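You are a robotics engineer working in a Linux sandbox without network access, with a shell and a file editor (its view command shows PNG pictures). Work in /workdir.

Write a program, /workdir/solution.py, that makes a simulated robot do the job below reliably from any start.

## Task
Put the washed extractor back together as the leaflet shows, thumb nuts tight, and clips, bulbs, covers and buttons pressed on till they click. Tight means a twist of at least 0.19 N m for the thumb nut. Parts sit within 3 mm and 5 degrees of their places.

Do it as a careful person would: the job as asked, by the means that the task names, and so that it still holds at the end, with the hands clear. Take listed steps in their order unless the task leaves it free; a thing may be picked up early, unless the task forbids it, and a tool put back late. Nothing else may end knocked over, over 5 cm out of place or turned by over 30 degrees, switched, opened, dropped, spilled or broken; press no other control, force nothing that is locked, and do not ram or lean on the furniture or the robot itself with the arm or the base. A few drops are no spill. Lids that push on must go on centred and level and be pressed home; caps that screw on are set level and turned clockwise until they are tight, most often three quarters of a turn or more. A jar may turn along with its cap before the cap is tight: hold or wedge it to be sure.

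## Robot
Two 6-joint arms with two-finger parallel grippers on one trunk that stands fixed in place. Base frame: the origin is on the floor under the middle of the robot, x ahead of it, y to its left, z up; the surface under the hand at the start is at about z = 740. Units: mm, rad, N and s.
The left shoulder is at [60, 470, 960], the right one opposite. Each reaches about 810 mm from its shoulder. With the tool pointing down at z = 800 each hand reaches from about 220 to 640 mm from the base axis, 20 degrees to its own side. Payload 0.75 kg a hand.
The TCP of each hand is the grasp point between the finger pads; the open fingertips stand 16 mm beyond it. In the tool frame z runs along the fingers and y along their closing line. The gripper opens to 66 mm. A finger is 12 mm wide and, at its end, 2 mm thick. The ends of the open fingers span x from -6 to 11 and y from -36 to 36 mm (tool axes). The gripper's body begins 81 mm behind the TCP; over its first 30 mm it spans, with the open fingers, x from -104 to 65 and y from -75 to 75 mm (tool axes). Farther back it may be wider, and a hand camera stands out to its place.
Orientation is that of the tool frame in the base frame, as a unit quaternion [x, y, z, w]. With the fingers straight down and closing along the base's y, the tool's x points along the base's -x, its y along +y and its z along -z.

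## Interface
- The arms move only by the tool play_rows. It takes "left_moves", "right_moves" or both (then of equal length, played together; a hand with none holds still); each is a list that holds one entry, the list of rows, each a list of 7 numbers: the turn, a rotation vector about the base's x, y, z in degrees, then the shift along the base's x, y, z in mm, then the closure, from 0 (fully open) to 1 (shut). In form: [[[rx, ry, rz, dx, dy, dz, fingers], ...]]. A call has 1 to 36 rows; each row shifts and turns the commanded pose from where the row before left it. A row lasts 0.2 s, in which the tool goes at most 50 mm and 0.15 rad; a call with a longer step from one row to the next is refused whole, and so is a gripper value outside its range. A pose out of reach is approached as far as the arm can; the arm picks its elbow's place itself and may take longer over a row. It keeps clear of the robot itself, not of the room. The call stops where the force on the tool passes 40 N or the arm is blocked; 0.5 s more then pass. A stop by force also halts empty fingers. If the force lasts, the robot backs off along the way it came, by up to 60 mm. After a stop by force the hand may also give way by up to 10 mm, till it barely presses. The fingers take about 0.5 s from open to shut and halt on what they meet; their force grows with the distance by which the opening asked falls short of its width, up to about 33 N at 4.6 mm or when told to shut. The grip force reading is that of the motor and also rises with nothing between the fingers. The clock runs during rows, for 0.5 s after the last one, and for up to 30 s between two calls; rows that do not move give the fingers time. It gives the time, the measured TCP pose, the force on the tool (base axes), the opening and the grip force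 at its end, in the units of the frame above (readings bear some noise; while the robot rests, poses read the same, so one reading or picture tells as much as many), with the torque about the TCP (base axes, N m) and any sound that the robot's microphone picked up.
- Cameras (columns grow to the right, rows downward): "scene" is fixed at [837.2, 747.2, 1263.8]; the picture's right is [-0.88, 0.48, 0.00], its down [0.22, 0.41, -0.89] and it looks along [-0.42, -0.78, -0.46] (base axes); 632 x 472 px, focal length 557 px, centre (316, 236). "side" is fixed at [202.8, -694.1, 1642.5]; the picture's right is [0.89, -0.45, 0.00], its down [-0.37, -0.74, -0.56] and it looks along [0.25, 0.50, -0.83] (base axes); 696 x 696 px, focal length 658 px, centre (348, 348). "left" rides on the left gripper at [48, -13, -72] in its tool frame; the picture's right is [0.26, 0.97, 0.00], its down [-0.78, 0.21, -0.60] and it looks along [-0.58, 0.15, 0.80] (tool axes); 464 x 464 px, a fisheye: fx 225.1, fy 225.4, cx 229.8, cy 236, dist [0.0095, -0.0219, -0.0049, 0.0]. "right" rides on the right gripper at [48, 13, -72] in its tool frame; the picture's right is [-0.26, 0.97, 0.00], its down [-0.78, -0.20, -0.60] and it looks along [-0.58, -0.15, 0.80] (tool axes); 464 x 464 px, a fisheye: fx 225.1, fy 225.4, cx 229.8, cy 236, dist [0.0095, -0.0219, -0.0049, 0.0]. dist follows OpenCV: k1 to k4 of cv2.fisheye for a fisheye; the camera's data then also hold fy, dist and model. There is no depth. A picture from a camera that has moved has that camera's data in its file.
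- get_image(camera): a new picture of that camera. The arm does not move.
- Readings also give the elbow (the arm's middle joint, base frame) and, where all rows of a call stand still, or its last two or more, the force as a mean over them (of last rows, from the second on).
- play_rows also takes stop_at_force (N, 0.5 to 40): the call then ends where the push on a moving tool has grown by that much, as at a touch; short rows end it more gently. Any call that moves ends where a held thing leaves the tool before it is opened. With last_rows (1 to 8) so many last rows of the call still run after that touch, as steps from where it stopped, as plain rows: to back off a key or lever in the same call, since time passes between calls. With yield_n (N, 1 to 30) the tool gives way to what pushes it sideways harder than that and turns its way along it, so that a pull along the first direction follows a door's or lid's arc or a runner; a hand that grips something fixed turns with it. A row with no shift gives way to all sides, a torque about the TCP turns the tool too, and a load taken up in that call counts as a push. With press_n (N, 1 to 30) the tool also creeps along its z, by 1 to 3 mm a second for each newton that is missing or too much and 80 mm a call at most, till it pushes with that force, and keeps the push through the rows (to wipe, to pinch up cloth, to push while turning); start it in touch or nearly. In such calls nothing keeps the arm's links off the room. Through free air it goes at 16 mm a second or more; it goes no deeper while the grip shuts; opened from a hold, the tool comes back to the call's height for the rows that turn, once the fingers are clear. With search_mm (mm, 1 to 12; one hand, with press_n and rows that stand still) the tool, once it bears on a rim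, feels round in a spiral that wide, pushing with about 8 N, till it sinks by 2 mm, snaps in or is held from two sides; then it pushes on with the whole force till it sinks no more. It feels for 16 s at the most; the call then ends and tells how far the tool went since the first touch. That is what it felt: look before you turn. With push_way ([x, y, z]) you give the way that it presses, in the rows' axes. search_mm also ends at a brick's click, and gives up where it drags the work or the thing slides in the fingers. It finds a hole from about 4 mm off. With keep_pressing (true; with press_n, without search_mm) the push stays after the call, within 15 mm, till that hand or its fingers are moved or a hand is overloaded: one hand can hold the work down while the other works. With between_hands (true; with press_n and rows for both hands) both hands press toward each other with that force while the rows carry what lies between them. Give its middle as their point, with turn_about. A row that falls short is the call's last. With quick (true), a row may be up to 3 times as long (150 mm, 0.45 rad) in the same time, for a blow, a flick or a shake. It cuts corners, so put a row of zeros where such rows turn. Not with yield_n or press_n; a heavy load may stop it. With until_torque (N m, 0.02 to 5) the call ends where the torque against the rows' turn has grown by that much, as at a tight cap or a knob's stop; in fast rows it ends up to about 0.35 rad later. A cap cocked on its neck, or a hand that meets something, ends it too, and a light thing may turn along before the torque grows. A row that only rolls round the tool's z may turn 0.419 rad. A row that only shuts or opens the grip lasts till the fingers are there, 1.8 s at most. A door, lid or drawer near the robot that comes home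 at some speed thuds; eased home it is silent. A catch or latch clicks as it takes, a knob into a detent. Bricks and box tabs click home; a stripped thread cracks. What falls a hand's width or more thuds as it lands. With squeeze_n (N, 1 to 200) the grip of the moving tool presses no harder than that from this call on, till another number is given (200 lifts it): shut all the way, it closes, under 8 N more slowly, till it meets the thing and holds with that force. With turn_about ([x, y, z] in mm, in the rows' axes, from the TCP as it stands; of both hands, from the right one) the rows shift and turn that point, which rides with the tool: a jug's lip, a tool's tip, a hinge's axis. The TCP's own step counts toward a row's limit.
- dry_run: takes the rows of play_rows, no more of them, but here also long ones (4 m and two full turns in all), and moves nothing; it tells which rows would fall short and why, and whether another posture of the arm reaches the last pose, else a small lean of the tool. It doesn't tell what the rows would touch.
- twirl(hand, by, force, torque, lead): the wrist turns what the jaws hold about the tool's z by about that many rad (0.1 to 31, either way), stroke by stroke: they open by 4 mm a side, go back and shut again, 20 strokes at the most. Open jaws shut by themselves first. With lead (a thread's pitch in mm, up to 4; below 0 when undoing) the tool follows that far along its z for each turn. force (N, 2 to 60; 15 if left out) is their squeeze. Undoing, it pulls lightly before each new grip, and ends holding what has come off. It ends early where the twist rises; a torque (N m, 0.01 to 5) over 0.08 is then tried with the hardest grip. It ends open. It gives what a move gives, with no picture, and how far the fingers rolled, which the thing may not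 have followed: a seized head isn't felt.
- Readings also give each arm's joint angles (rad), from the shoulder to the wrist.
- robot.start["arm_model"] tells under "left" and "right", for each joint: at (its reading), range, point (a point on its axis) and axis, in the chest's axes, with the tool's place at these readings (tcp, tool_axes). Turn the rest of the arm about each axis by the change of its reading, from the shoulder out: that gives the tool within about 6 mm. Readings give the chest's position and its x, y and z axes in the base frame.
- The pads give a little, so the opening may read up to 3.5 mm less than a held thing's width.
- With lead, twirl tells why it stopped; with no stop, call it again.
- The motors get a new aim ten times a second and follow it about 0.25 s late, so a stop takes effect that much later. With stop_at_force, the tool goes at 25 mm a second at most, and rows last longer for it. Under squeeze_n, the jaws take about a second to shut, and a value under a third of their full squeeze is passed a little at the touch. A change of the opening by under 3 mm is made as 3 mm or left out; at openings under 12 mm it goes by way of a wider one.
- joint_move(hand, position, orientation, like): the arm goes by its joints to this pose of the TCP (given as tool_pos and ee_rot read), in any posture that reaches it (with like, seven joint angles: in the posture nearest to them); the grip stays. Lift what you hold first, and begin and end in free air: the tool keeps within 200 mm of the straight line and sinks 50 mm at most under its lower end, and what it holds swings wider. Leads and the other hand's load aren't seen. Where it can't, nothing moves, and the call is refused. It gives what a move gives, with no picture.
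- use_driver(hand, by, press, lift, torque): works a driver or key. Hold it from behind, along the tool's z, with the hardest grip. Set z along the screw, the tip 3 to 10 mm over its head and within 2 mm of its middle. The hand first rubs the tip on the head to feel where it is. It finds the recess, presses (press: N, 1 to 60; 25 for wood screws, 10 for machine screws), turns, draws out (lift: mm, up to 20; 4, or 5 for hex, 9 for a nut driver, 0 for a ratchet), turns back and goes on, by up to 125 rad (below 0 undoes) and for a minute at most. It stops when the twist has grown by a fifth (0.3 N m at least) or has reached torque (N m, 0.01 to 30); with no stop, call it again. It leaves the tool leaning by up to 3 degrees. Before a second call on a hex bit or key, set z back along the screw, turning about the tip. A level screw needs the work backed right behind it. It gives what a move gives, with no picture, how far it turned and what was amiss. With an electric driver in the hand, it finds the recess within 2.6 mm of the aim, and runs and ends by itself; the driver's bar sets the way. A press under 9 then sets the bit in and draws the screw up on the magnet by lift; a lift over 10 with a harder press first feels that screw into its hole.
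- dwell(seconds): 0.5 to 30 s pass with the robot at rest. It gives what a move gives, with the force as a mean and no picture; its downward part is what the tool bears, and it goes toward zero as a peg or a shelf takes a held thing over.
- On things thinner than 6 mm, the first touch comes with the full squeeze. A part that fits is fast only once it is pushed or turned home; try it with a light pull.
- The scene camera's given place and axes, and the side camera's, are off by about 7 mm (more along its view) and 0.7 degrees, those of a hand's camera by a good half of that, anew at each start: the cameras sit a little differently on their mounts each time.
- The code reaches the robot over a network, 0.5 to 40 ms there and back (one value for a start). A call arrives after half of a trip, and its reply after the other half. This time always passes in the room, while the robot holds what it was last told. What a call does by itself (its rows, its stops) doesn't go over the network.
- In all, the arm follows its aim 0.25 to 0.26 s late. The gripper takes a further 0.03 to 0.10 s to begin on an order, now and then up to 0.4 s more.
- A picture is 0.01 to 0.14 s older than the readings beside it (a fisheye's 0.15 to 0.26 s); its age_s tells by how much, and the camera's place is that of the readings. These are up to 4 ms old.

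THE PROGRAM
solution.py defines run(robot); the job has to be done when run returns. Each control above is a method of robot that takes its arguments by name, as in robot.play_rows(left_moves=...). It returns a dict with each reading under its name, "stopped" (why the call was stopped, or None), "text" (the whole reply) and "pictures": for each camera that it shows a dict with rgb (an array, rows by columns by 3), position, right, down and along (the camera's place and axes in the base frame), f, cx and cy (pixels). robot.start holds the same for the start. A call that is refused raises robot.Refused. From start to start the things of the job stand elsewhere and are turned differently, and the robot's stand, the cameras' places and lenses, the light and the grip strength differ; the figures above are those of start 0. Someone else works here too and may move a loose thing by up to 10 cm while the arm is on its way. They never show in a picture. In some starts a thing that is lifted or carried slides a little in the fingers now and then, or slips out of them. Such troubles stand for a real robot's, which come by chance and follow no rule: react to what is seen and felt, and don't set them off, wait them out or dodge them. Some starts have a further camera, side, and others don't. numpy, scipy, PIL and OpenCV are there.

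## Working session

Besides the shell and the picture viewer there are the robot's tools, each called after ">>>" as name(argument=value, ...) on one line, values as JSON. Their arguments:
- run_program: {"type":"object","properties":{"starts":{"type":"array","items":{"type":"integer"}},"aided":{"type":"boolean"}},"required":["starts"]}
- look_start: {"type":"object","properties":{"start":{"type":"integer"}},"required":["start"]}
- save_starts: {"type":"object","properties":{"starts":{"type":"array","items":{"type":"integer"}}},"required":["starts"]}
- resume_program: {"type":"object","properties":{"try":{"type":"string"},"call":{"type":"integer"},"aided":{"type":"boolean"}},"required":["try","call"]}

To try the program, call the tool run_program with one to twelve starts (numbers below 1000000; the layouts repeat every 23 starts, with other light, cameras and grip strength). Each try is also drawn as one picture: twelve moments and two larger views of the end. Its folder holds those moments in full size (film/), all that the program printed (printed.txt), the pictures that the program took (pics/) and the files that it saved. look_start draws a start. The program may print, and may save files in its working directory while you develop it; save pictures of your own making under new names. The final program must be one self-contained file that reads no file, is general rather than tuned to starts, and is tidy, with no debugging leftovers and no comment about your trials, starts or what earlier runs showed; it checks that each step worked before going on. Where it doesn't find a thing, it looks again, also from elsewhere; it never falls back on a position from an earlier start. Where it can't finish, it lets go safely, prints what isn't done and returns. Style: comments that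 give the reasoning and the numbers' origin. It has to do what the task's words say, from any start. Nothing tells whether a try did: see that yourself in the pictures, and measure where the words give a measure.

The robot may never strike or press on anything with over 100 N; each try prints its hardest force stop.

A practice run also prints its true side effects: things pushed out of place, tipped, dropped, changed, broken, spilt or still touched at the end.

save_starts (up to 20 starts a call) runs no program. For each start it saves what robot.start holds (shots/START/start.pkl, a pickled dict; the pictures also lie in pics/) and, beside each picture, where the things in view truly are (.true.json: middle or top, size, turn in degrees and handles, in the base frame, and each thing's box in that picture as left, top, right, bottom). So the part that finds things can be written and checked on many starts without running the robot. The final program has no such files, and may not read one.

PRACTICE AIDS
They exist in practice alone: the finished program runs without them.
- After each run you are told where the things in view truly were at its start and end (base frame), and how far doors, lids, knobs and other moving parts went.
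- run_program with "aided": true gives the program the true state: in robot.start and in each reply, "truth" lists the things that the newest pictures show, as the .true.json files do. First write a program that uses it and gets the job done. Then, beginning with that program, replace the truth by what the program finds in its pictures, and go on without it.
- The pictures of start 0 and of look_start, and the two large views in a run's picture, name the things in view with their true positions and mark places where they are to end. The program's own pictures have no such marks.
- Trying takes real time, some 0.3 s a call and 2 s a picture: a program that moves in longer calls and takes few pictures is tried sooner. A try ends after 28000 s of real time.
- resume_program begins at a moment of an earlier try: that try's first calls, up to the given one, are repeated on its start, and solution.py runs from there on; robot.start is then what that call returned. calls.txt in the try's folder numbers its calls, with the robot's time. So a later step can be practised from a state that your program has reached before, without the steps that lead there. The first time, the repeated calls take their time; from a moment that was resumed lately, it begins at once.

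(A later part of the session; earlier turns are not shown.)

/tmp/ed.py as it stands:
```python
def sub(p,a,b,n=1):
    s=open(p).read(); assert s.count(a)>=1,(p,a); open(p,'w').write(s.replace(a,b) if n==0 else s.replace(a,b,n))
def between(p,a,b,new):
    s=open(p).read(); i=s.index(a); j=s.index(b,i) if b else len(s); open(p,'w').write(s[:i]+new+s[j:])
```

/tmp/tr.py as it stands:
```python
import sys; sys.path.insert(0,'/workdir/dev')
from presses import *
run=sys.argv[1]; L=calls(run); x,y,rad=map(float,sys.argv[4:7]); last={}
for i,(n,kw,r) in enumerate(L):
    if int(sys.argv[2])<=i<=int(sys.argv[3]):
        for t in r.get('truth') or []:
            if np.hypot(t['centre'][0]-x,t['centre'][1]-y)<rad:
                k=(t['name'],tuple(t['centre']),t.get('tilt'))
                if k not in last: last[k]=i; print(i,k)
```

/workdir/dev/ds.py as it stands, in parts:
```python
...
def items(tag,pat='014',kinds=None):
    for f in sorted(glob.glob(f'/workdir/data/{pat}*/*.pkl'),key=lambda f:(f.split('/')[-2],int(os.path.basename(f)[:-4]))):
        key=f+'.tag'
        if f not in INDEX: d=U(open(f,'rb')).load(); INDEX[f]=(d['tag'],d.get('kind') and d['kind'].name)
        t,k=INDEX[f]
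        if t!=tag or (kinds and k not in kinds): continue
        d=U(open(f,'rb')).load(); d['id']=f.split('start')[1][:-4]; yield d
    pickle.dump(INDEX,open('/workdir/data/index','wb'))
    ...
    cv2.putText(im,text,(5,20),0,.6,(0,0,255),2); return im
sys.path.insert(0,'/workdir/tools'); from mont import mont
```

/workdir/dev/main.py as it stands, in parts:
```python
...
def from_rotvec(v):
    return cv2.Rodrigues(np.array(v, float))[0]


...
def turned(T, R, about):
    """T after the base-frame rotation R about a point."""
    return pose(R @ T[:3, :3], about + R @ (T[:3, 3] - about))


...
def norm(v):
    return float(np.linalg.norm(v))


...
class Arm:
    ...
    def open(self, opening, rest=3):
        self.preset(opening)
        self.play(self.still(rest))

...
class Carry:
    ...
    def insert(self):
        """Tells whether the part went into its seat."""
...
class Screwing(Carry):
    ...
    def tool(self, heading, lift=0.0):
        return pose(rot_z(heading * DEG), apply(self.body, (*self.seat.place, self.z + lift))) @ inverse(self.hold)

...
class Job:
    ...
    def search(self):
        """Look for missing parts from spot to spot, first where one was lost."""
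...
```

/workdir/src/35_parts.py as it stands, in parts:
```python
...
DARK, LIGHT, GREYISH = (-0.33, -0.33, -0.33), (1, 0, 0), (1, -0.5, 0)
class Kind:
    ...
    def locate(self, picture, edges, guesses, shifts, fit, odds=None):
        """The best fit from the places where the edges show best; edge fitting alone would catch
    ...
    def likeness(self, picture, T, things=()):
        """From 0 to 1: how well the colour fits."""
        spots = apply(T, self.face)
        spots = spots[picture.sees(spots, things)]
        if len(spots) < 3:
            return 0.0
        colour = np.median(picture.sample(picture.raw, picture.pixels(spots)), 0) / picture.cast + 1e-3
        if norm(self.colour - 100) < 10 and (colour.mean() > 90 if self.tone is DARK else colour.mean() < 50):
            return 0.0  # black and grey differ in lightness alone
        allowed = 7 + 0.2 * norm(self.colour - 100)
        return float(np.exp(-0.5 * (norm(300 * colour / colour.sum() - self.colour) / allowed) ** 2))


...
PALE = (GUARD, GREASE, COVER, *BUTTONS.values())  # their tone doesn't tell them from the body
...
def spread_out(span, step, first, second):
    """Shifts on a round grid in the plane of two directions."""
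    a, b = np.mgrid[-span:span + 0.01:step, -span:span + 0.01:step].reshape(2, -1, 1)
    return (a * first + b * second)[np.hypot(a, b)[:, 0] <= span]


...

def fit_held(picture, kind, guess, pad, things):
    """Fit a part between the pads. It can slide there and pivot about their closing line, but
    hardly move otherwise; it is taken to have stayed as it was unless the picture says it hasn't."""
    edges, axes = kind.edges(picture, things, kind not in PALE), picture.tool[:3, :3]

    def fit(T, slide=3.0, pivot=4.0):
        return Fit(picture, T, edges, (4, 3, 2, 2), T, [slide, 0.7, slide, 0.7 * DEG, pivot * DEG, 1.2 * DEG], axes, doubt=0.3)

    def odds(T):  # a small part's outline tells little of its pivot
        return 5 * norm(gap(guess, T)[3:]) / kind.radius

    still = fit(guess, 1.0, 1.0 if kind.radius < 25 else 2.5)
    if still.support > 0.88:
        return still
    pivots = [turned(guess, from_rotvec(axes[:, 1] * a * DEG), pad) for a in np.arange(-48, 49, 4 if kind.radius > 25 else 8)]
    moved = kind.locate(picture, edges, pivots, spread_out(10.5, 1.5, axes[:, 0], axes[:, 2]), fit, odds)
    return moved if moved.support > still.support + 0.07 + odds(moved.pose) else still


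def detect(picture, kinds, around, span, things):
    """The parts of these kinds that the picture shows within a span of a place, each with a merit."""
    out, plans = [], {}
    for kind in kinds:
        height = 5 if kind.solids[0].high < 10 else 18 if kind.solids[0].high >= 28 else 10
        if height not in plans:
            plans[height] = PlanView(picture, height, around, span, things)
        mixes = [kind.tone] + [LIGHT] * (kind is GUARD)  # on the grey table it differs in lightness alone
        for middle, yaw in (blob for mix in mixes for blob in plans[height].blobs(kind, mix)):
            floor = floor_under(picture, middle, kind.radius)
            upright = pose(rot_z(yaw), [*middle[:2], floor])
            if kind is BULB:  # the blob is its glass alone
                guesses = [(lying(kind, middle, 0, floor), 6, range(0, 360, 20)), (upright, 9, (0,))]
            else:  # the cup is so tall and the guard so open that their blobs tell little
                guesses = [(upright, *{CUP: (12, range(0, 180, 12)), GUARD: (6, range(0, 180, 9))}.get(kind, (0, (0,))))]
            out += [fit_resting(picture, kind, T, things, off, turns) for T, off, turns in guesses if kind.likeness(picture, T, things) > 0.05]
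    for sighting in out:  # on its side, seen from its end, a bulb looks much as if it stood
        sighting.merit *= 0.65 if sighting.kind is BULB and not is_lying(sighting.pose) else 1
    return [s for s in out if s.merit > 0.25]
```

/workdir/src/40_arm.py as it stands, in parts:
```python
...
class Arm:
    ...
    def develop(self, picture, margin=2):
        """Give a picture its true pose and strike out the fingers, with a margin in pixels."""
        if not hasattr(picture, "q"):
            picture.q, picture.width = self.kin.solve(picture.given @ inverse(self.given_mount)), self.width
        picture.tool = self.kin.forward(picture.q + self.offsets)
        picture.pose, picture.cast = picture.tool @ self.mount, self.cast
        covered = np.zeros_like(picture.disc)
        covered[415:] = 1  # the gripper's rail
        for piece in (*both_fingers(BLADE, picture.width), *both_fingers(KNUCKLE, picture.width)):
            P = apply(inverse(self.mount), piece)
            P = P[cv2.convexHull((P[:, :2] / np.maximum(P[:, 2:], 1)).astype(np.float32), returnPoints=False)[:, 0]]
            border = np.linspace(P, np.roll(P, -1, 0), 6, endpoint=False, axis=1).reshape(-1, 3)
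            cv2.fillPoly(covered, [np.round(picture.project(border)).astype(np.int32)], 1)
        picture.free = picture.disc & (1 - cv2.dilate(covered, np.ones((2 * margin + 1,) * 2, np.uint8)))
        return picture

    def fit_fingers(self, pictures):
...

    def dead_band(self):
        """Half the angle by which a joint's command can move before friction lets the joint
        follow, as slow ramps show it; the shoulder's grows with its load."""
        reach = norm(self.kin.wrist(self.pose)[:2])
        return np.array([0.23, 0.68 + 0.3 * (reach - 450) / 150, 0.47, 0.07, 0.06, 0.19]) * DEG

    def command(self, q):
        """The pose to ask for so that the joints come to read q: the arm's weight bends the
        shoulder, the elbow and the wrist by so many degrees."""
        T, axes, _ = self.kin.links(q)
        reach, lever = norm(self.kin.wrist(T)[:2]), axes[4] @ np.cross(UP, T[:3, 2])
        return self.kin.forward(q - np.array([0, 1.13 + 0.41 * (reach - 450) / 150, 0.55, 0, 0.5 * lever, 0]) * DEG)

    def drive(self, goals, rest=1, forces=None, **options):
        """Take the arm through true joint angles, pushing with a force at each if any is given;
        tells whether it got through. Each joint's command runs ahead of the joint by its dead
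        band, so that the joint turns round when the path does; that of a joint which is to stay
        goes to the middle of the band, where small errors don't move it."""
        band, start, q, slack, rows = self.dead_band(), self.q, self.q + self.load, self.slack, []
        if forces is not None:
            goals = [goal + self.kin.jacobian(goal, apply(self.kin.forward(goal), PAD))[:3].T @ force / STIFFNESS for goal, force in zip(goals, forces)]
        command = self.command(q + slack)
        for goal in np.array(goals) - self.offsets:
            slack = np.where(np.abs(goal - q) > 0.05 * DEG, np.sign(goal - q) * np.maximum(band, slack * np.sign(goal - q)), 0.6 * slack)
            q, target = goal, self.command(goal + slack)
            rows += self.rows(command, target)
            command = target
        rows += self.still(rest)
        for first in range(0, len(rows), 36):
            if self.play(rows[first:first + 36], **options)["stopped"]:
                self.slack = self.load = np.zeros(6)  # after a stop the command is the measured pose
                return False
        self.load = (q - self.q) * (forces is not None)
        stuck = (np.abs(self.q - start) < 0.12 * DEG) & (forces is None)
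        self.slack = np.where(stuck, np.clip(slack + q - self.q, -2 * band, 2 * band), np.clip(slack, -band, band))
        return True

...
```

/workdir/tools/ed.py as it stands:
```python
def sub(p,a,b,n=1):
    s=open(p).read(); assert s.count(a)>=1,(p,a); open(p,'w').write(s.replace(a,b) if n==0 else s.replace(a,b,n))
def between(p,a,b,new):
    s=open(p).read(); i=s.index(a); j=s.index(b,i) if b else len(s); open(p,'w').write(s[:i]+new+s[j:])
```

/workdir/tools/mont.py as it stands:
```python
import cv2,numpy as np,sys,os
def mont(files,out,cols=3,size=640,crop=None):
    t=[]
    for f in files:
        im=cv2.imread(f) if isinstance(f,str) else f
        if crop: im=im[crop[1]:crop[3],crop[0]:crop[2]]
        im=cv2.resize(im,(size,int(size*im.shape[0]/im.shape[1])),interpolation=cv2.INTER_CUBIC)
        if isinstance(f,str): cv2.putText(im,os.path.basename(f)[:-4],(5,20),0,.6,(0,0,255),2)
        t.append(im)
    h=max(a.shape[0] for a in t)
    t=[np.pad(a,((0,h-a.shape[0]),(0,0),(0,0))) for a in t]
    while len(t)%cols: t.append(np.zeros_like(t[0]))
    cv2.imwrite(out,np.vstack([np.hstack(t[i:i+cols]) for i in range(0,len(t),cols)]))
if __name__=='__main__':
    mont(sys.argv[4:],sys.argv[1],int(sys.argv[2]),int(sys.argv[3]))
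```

```bash
cd /workdir && for d in runs/01[2-6]_*; do if grep -q SLIDE $d/notes.txt 2>/dev/null; then echo "== $d"; awk '/SLIDE/{print; on=1; n=0; b=0; mx=0} on&&/ pull /{n++; last=$0; split($5,a,"="); if(a[2]>mx)mx=a[2]} on&&/blocked/{b++} on&&/ slid /{print "   n="n, "blocked="b, "maxF="mx; print "   "substr(last,1,150); on=0}' $d/notes.txt; fi; done | cut -c1-170
```

```text
== runs/015_start12
1901 t2574 - SLIDE  shift=[-65.8 29.3 0.0]
   n=13 blocked=11 maxF=17.35
   1922 t2608 r pull  force=17.35 step=48.85 off=[-68.1 32.5 -1.7] turn=[-7.4 1.0 5.2] F=[1.1 5.8 -1.8]
1927 t2613 - SLIDE  shift=[-38.4 17.1 0.0]
   n=15 blocked=13 maxF=17.33
   1948 t2641 r pull  force=17.33 step=3.02 off=[-42.3 7.5 3.2] turn=[-6.7 -2.2 8.0] F=[1.6 3.3 0.3]
2013 t2722 - SLIDE  shift=[67.8 -14.1 0.2]
   n=13 blocked=11 maxF=17.21
   2034 t2755 r pull  force=17.21 step=42.95 off=[65.6 -29.0 1.1] turn=[6.5 -2.9 -5.2] F=[4.0 3.6 0.5]
2039 t2759 - SLIDE  shift=[33.5 -18.8 0.1]
2049 t2770 - SLIDE  shift=[33.5 -18.8 0.1]
2059 t2786 - SLIDE  shift=[33.5 -18.8 0.1]
   n=29 blocked=27 maxF=20.00
   2097 t2844 r pull  force=20.00 step=0.54 off=[17.4 -25.5 2.1] turn=[-5.1 -0.2 -6.8] F=[0.4 -1.4 -0.6]
== runs/015_start22
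1462 t2245 - SLIDE  shift=[-97.0 -56.0 0.0]
   n=18 blocked=0 maxF=6.49
   1488 t2269 r pull  force=5.74 step=6.47 off=[-91.7 -60.1 2.9] turn=[0.2 0.6 0.3] F=[17.6 11.8 -10.2]
1764 t2640 - SLIDE  shift=[84.6 54.3 0.3]
   n=18 blocked=0 maxF=11.44
   1788 t2663 r pull  force=11.41 step=19.40 off=[84.7 52.6 8.4] turn=[0.4 -4.2 0.3] F=[4.2 2.7 -0.4]
1793 t2668 - SLIDE  shift=[20.5 19.0 -0.1]
   n=7 blocked=0 maxF=9.30
   1806 t2680 r pull  force=9.30 step=5.89 off=[23.3 17.1 -2.1] turn=[-0.3 -0.1 0.4] F=[-23.5 -21.5 6.9]
== runs/015_start4
1260 t1818 - SLIDE  shift=[-70.4 -15.0 0.0]
   n=20 blocked=15 maxF=17.74
   1286 t1852 l pull  force=17.74 step=2.09 off=[-69.5 -5.5 1.8] turn=[6.9 0.4 -9.2] F=[0.9 -0.8 0.0]
1521 t2151 - SLIDE  shift=[65.5 6.0 0.3]
   n=28 blocked=25 maxF=20.00
   1555 t2196 l pull  force=20.00 step=1.75 off=[63.6 2.2 1.9] turn=[-9.2 -4.2 9.5] F=[3.4 -2.9 3.3]
== runs/016_start46
1212 t1775 - SLIDE  shift=[-99.1 13.1 0.0]
   n=25 blocked=0 maxF=21.27
   1243 t1801 r pull  force=21.27 step=5.43 off=[-101.9 9.2 1.7] turn=[-0.3 -0.2 0.1] F=[22.1 0.3 -4.0]
1850 t2679 - SLIDE  shift=[101.0 -2.9 -0.0]
   n=25 blocked=0 maxF=23.10
   1882 t2712 r pull  force=22.67 step=5.15 off=[98.5 0.3 1.6] turn=[0.7 0.1 -0.4] F=[-26.4 -6.2 -2.4]
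== runs/016_start52
1159 t1582 - SLIDE  shift=[-64.7 -26.8 0.0]
   n=45 blocked=41 maxF=30.00
   1213 t1653 l pull  force=30.00 step=-0.10 off=[-32.7 -5.1 -0.1] turn=[0.5 0.1 -1.4] F=[2.8 -5.4 3.3]
1218 t1657 - SLIDE  shift=[-34.6 -20.0 0.0]
   n=30 blocked=26 maxF=30.00
   1254 t1706 l pull  force=30.00 step=-0.02 off=[-24.2 -6.1 -0.8] turn=[1.5 -0.5 -1.8] F=[3.5 -6.2 1.7]
1515 t2046 - SLIDE  shift=[47.3 5.9 0.0]
   n=16 blocked=5 maxF=25.29
   1537 t2068 l pull  force=25.29 step=3.44 off=[44.2 10.6 -0.2] turn=[-0.7 0.4 1.3] F=[6.3 -5.6 1.9]
== runs/016_start54
883 t1339 - SLIDE  shift=[-73.6 -42.5 0.0]
   n=21 blocked=0 maxF=19.64
   910 t1367 r pull  force=19.64 step=4.67 off=[-73.0 -44.6 1.3] turn=[-0.2 -0.3 0.5] F=[19.3 13.9 0.1]
1439 t2055 - SLIDE  shift=[37.9 54.2 -0.0]
   n=13 blocked=0 maxF=21.43
   1459 t2073 r pull  force=14.83 step=16.33 off=[30.8 62.9 8.4] turn=[0.7 -2.5 -0.3] F=[-5.5 -7.1 0.8]
== runs/016_start55
1328 t1858 - SLIDE  shift=[-114.0 15.0 0.0]
   n=29 blocked=0 maxF=24.76
   1363 t1891 r pull  force=24.18 step=6.38 off=[-115.7 9.2 2.0] turn=[-0.3 -0.0 0.7] F=[21.6 -2.2 -0.7]
1847 t2541 - SLIDE  shift=[96.8 -11.8 -0.0]
   n=25 blocked=0 maxF=23.22
   1879 t2574 r pull  force=23.19 step=4.80 off=[95.8 -14.2 0.7] turn=[0.4 0.1 -1.0] F=[-25.5 -0.9 -4.6]
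== runs/016_start58
1313 t1720 - SLIDE  shift=[-54.5 -7.2 0.0]
   n=37 blocked=26 maxF=30.00
   1356 t1780 l pull  force=30.00 step=1.99 off=[-51.2 2.1 -0.7] turn=[-0.5 -0.1 -1.1] F=[-2.8 4.3 0.6]
1687 t2220 - SLIDE  shift=[42.9 -1.6 -0.0]
   n=14 blocked=0 maxF=22.34
   1708 t2243 l pull  force=22.34 step=4.75 off=[43.8 -4.2 -0.5] turn=[0.3 0.2 1.0] F=[-27.0 8.3 0.3]
== runs/016_start59
876 t1254 - SLIDE  shift=[-84.3 -11.1 0.0]
   n=21 blocked=0 maxF=20.67
   903 t1278 l pull  force=20.67 step=4.99 off=[-83.8 -1.8 0.8] turn=[0.1 0.2 -0.9] F=[21.5 -3.4 -3.8]
1885 t2650 - SLIDE  shift=[77.2 -1.1 -0.0]
   n=21 blocked=0 maxF=23.28
   1912 t2673 l pull  force=22.76 step=4.38 off=[77.5 -1.0 0.8] turn=[-0.5 -0.2 0.8] F=[-25.1 5.5 -4.7]
== runs/016_start60
656 t1011 - SLIDE  shift=[-54.5 -7.2 0.0]
   n=14 blocked=0 maxF=18.09
   676 t1030 r pull  force=18.09 step=4.71 off=[-52.7 -17.3 -0.1] turn=[-0.3 -0.3 1.1] F=[20.5 5.3 -3.3]
1474 t2141 - SLIDE  shift=[50.1 18.6 -0.0]
   n=15 blocked=0 maxF=21.29
   1496 t2167 r pull  force=21.29 step=5.03 off=[47.8 20.1 0.7] turn=[0.3 0.2 -0.0] F=[-27.5 -13.0 2.1]
== runs/016_start63
722 t1061 - SLIDE  shift=[-114.0 15.0 0.0]
   n=27 blocked=0 maxF=22.01
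   755 t1089 r pull  force=20.96 step=4.95 off=[-112.2 9.7 0.4] turn=[-0.4 0.2 0.0] F=[20.4 2.5 -4.2]
1591 t2209 - SLIDE  shift=[107.9 -8.0 0.0]
   n=27 blocked=0 maxF=22.82
   1625 t2243 r pull  force=22.53 step=4.92 off=[108.5 -5.7 1.2] turn=[0.4 -0.4 -1.1] F=[-25.8 -2.8 0.0]
== runs/016_start65
1023 t1528 - SLIDE  shift=[-85.0 0.0 0.0]
   n=21 blocked=0 maxF=19.88
   1050 t1553 r pull  force=19.88 step=4.38 off=[-84.7 -6.4 1.3] turn=[-0.1 0.3 0.9] F=[21.0 3.2 -3.7]
1505 t2155 - SLIDE  shift=[70.2 3.6 -0.0]
   n=18 blocked=0 maxF=20.05
   1530 t2183 r pull  force=20.05 step=4.86 off=[69.5 5.7 1.5] turn=[0.5 -0.0 -0.4] F=[-25.1 -5.9 -0.8]
== runs/016_start68
886 t1317 - SLIDE  shift=[-100.0 0.0 0.0]
   n=23 blocked=0 maxF=17.90
   917 t1345 r pull  force=17.90 step=4.10 off=[-99.3 -10.3 0.2] turn=[-0.1 -0.0 0.3] F=[22.2 4.5 0.9]
1835 t2770 - SLIDE  shift=[91.4 10.1 -0.0]
   n=20 blocked=0 maxF=20.15
   1865 t2804 r pull  force=19.71 step=36.39 off=[115.3 -23.1 10.0] turn=[1.5 -3.3 3.0] F=[4.1 2.9 0.5]
1870 t2809 - SLIDE  shift=[23.2 4.8 0.0]
   n=9 blocked=0 maxF=20.91
   1885 t2824 r pull  force=20.91 step=4.67 off=[21.8 5.2 -0.1] turn=[0.2 0.2 -0.8] F=[-26.5 -8.3 0.1]
```

```bash
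cd /workdir && ls runs/016_start52/o | sed -n '/^077/p;/^078/p;/^079/p'; python3 tools/mont.py v/m1.png 3 520 runs/016_start52/o/0777_sight.jpg runs/016_start52/o/0789_inspect.jpg runs/016_start52/o/0793_inspect.jpg; grep -n -E "^(78[0-9]) " runs/016_start52/calls.txt | cut -c1-150; python3 /tmp/tr.py 016_start52 770 800 560 30 200 2>&1 | tail -8
```

```text
0773_sight.jpg
0777_sight.jpg
0789_inspect.jpg
0793_inspect.jpg
780:780 1112.3 s play_rows
781:781 1113.4 s play_rows
782:782 1114.5 s play_rows
783:783 1115.7 s play_rows
784:784 1132.4 s play_rows
785:785 1133.9 s play_rows
786:786 1135.2 s play_rows
787:787 1136.3 s play_rows
788:788 1137.4 s dwell
789:789 1137.4 s get_image
774 ('thumb nut', (561.0, 14.0, 828.0), 1)
775 ('thumb nut', (559.0, 14.0, 826.0), 1)
778 ('thumb nut', (559.0, 14.0, 816.0), 1)
779 ('thumb nut', (560.0, 14.0, 816.0), 1)
780 ('thumb nut', (560.0, 13.0, 813.0), 1)
781 ('thumb nut', (561.0, 12.0, 814.0), 1)
784 ('thumb nut', (561.0, 13.0, 810.0), 36)
786 ('thumb nut', (680.0, -3.0, 747.0), 180)
```

View /workdir/v/m1.png

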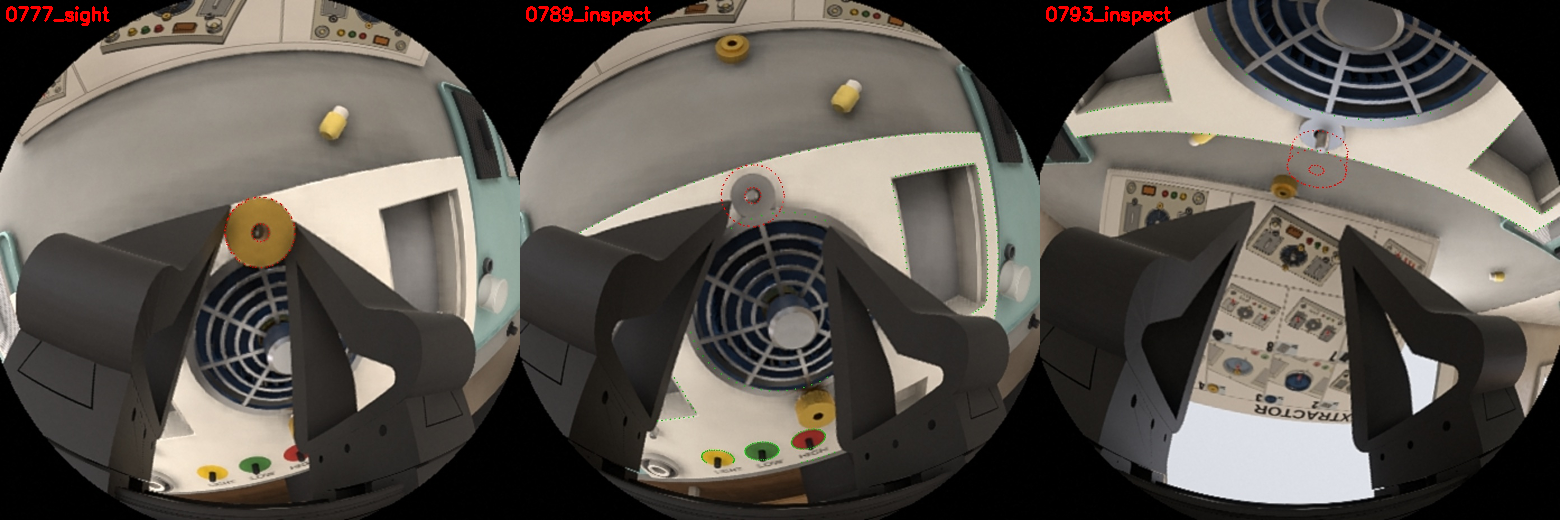

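```bash
cd /workdir && cat > /tmp/ins.py <<'E'
import glob,re,sys,collections,numpy as np
st=collections.defaultdict(list)
for f in sorted(sum((glob.glob(f'/workdir/runs/{p}_*/notes.txt') for p in sys.argv[1:]),[])):
    kind=None; rec=None
    for l in open(f):
        m=re.search(r'MOVE (.*) at=.*tilts=\[(\S+) (\S+)\].*to=(\S+)',l)
        if m: kind=m[1].split()[-1] if 'filter' not in m[1] else m[1].split()[0]; tilt=float(m[3]); att=0
        m=re.search(r' (offered|lower|searched) +at=\[(.*?)\]',l)
        if m:
            v=np.array(m[2].split(),float)
            if m[1]=='offered': rec=dict(f=f.split('/')[-2],n=l.split()[0],tilt=tilt,off=v,low=v,s=None,att=att); att+=1; st[kind].append(rec)
            elif rec and m[1]=='lower' and rec['s'] is None: rec['low']=v
            elif rec and m[1]=='searched': rec['s']=v
for k,R in st.items():
    S=[r for r in R if r['s'] is not None]
    print(k,len(R),'retries',sum(r['att']>0 for r in R),'searched',len(S))
    if k in('nut','clip','bulb','button','cover'):
        C=[r for r in S if r['off'][2]-r['low'][2]<5.0]
        print('   caught at the mouth:',len(C),'; '.join(f"{r['f'][-2:]}:{r['n']} t{r['tilt']:.0f} {r['low'][2]:.0f}>{r['s'][2]:.0f} xy{np.hypot(*r['s'][:2]):.1f}" for r in C))
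E
python3 /tmp/ins.py 016 015
```

```text
impeller 17 retries 1 searched 5
nut 52 retries 1 searched 52
   caught at the mouth: 4 t8:582 t8 11>10 xy0.4; t9:686 t-35 12>8 xy2.6; 52:779 t-28 14>8 xy2.9; 54:425 t0 10>8 xy1.3
guard 18 retries 0 searched 3
charcoal 69 retries 26 searched 28
grease 34 retries 1 searched 3
clip 38 retries 1 searched 4
   caught at the mouth: 1 58:1245 t0 80>8 xy27.6
bulb 37 retries 3 searched 2
   caught at the mouth: 2 t8:1254 t27 7>1 xy3.4; t9:1536 t15 7>0 xy1.8
cover 37 retries 2 searched 5
   caught at the mouth: 2 t9:1597 t21 4>-0 xy1.8; 59:1729 t-0 4>-1 xy1.9
cup 22 retries 3 searched 4
button 59 retries 4 searched 8
   caught at the mouth: 0 
```

```bash
cd /workdir && cp -r src src_bak_016 && cat > /tmp/e1.py <<'E'
import sys; sys.path.insert(0,'/workdir/tools')
from ed import *
A='src/40_arm.py'
between(A,'    def dead_band(self):','    def command(','''    def dead_band(self):
        """Half the angle by which a joint's command can move before friction lets the joint
        follow: the least that quick reversals show, as making up for more sets the arm hunting.
        The shoulder's grows with its load; the elbow's fades as the arm stretches."""
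        wrist = self.kin.wrist(self.pose)
        shoulder, elbow = 0.55 + 0.2 * (norm(wrist[:2]) - 450) / 150, np.interp(norm(wrist), (490, 590), (0.25, 0))
        return np.array([0.13, shoulder, elbow, 0.05, 0.05, 0.15]) * DEG

''')
sub(A,'''np.clip(slack + q - self.q, -2 * band, 2 * band)''','''np.clip(slack + q - self.q, -2 * band - 0.2 * DEG, 2 * band + 0.2 * DEG)''')
sub(A,'''        picture.free = picture.disc & (1 - cv2.dilate(covered, np.ones((2 * margin + 1,) * 2, np.uint8)))
''','''        picture.free = picture.disc & (1 - cv2.dilate(covered, np.ones((2 * margin + 1,) * 2, np.uint8)))
        picture.black = np.median(picture.raw[:415][(picture.disc & covered)[:415] > 0])  # the fingers tell the exposure
''')
P='src/35_parts.py'
sub(P,'''        if norm(self.colour - 100) < 10 and (colour.mean() > 90 if self.tone is DARK else colour.mean() < 50):
            return 0.0  # black and grey differ in lightness alone
''','''        if norm(self.colour - 100) < 10 and (colour.mean() < 2.2 * picture.black) != (self.tone is DARK):
            return 0.0  # black parts are up to 1.7 times as light as the fingers, grey ones 2.8 times or more
''')
between(P,'def fit_held(','def detect(','''def fit_held(picture, kind, guess, pad, things, pushed):
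    """Fit a part between the pads. It can slide there and pivot about their closing line, but
    hardly move otherwise; it is taken to have stayed as it was unless the picture says it hasn't.
    A small part pivots only when it is pushed, and its outline tells only a wide angle."""
    edges, axes, wide = kind.edges(picture, things, kind not in PALE), picture.tool[:3, :3], kind.radius > 25

    def fit(T, slide=3.0, pivot=4.0 if wide else 1.0):
        return Fit(picture, T, edges, (4, 3, 2, 2), T, [slide, 0.7, slide, 0.7 * DEG, pivot * DEG, 1.2 * DEG], axes, doubt=0.3)

    def odds(T):
        return 5 * norm(gap(guess, T)[3:]) / kind.radius

    still = fit(guess, 1.0, 2.5 if wide else 1.0)
    if still.support > 0.88:
        return still
    angles = range(-48, 49, 4) if wide else [a for a in range(-48, 49, 6) if a == 0 or pushed and abs(a) > 15]
    pivots = [turned(guess, from_rotvec(axes[:, 1] * a * DEG), pad) for a in angles]
    moved = kind.locate(picture, edges, pivots, spread_out(10.5, 1.5, axes[:, 0], axes[:, 2]), fit, odds)
    return moved if moved.support > still.support + 0.07 + odds(moved.pose) else still


''')
E
python3 /tmp/e1.py; cat /tmp/fl.py; cat > /tmp/insp.py <<'E'
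import glob,re,sys,collections,numpy as np
st=collections.defaultdict(list)
for f in sorted(glob.glob('/workdir/runs/016_*/notes.txt')):
    for l in open(f):
        m=re.search(r'inspect (.*) at=\[(.*?)\] want=\S+ sup=(\S+) n=(\d+) true=(.*)',l)
        if m: st[m[1].split()[-1] if 'filter' not in m[1] else m[1].split()[0],bool(m[5].strip())].append((float(m[3]),float(m[2].split()[2])))
for k,v in sorted(st.items()):
    v=np.array(v); print(k,len(v),np.percentile(v[:,0],[0,5,25,50,100]).round(2),'dz',np.percentile(v[:,1],[0,5,50,95,100]).round(1))
E
python3 /tmp/insp.py
```

```text
import sys; sys.path.insert(0,'/workdir/dev')
from harness import *
ims=[]
for run in sys.argv[1:]:
    n=min(int(os.path.basename(f)[:-4]) for f in glob.glob(f'/workdir/runs/{run}/ck/*.pkl')); job=restore(run,n); g=job.scene.ground
    F=g.floor; im=np.zeros(F.shape+(3,),np.uint8); im[F==TABLE]=(160,160,160); im[F>TABLE]=(160,160,0)
    im=cv2.resize(im,None,fx=2,fy=2,interpolation=0)
    for x in (250,300,350): cv2.line(im,((x-180)//2,0),((x-180)//2,20),(0,0,255),1)
    print(run,g.front); ims.append(im)
cv2.imwrite('/workdir/v/m1.png',np.hstack(ims)[::-1])
('bulb', True) 22 [0.72 0.73 0.82 0.88 0.93] dz [-3.9 -3.9 -2.8 -1.4 -1.1]
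('button', False) 37 [0.34 0.62 0.8  0.84 0.98] dz [-8.4 -3.1 -2.4  6.9 13.7]
('charcoal', True) 23 [0.46 0.49 0.74 0.79 0.94] dz [-4.5  0.2  1.5  3.2  4.3]
('clip', True) 24 [0.65 0.72 0.78 0.84 0.91] dz [-2.1 -2.1 -1.6 -0.9 -0.5]
('cover', False) 14 [0.69 0.71 0.75 0.77 0.87] dz [-5.2 -4.9 -3.4 -1.5 -0.7]
('cover', True) 12 [0.51 0.53 0.72 0.78 0.94] dz [-5.2 -5.1 -3.6 -2.6 -2.5]
('cup', True) 12 [0.66 0.7  0.73 0.76 0.9 ] dz [-0.9 -0.7 -0.2  0.8  1.1]
('grease', True) 22 [0.47 0.5  0.64 0.72 0.86] dz [1.7 1.9 4.2 7.  7.4]
('guard', False) 1 [0.35 0.35 0.35 0.35 0.35] dz [-2.6 -2.6 -2.6 -2.6 -2.6]
('guard', True) 55 [0.32 0.49 0.72 0.78 0.89] dz [-2.8 -0.8  0.6  1.   3.9]
('impeller', True) 10 [0.8  0.8  0.86 0.92 0.96] dz [-0.9 -0.8 -0.2 -0.   0. ]
('nut', False) 19 [0.02 0.03 0.05 0.06 0.3 ] dz [-1.3 -1.2  1.3  3.   3.4]
('nut', True) 1053 [0.   0.9  0.94 0.96 1.  ] dz [-2.3 -0.4  0.1  0.7  2.8]
```

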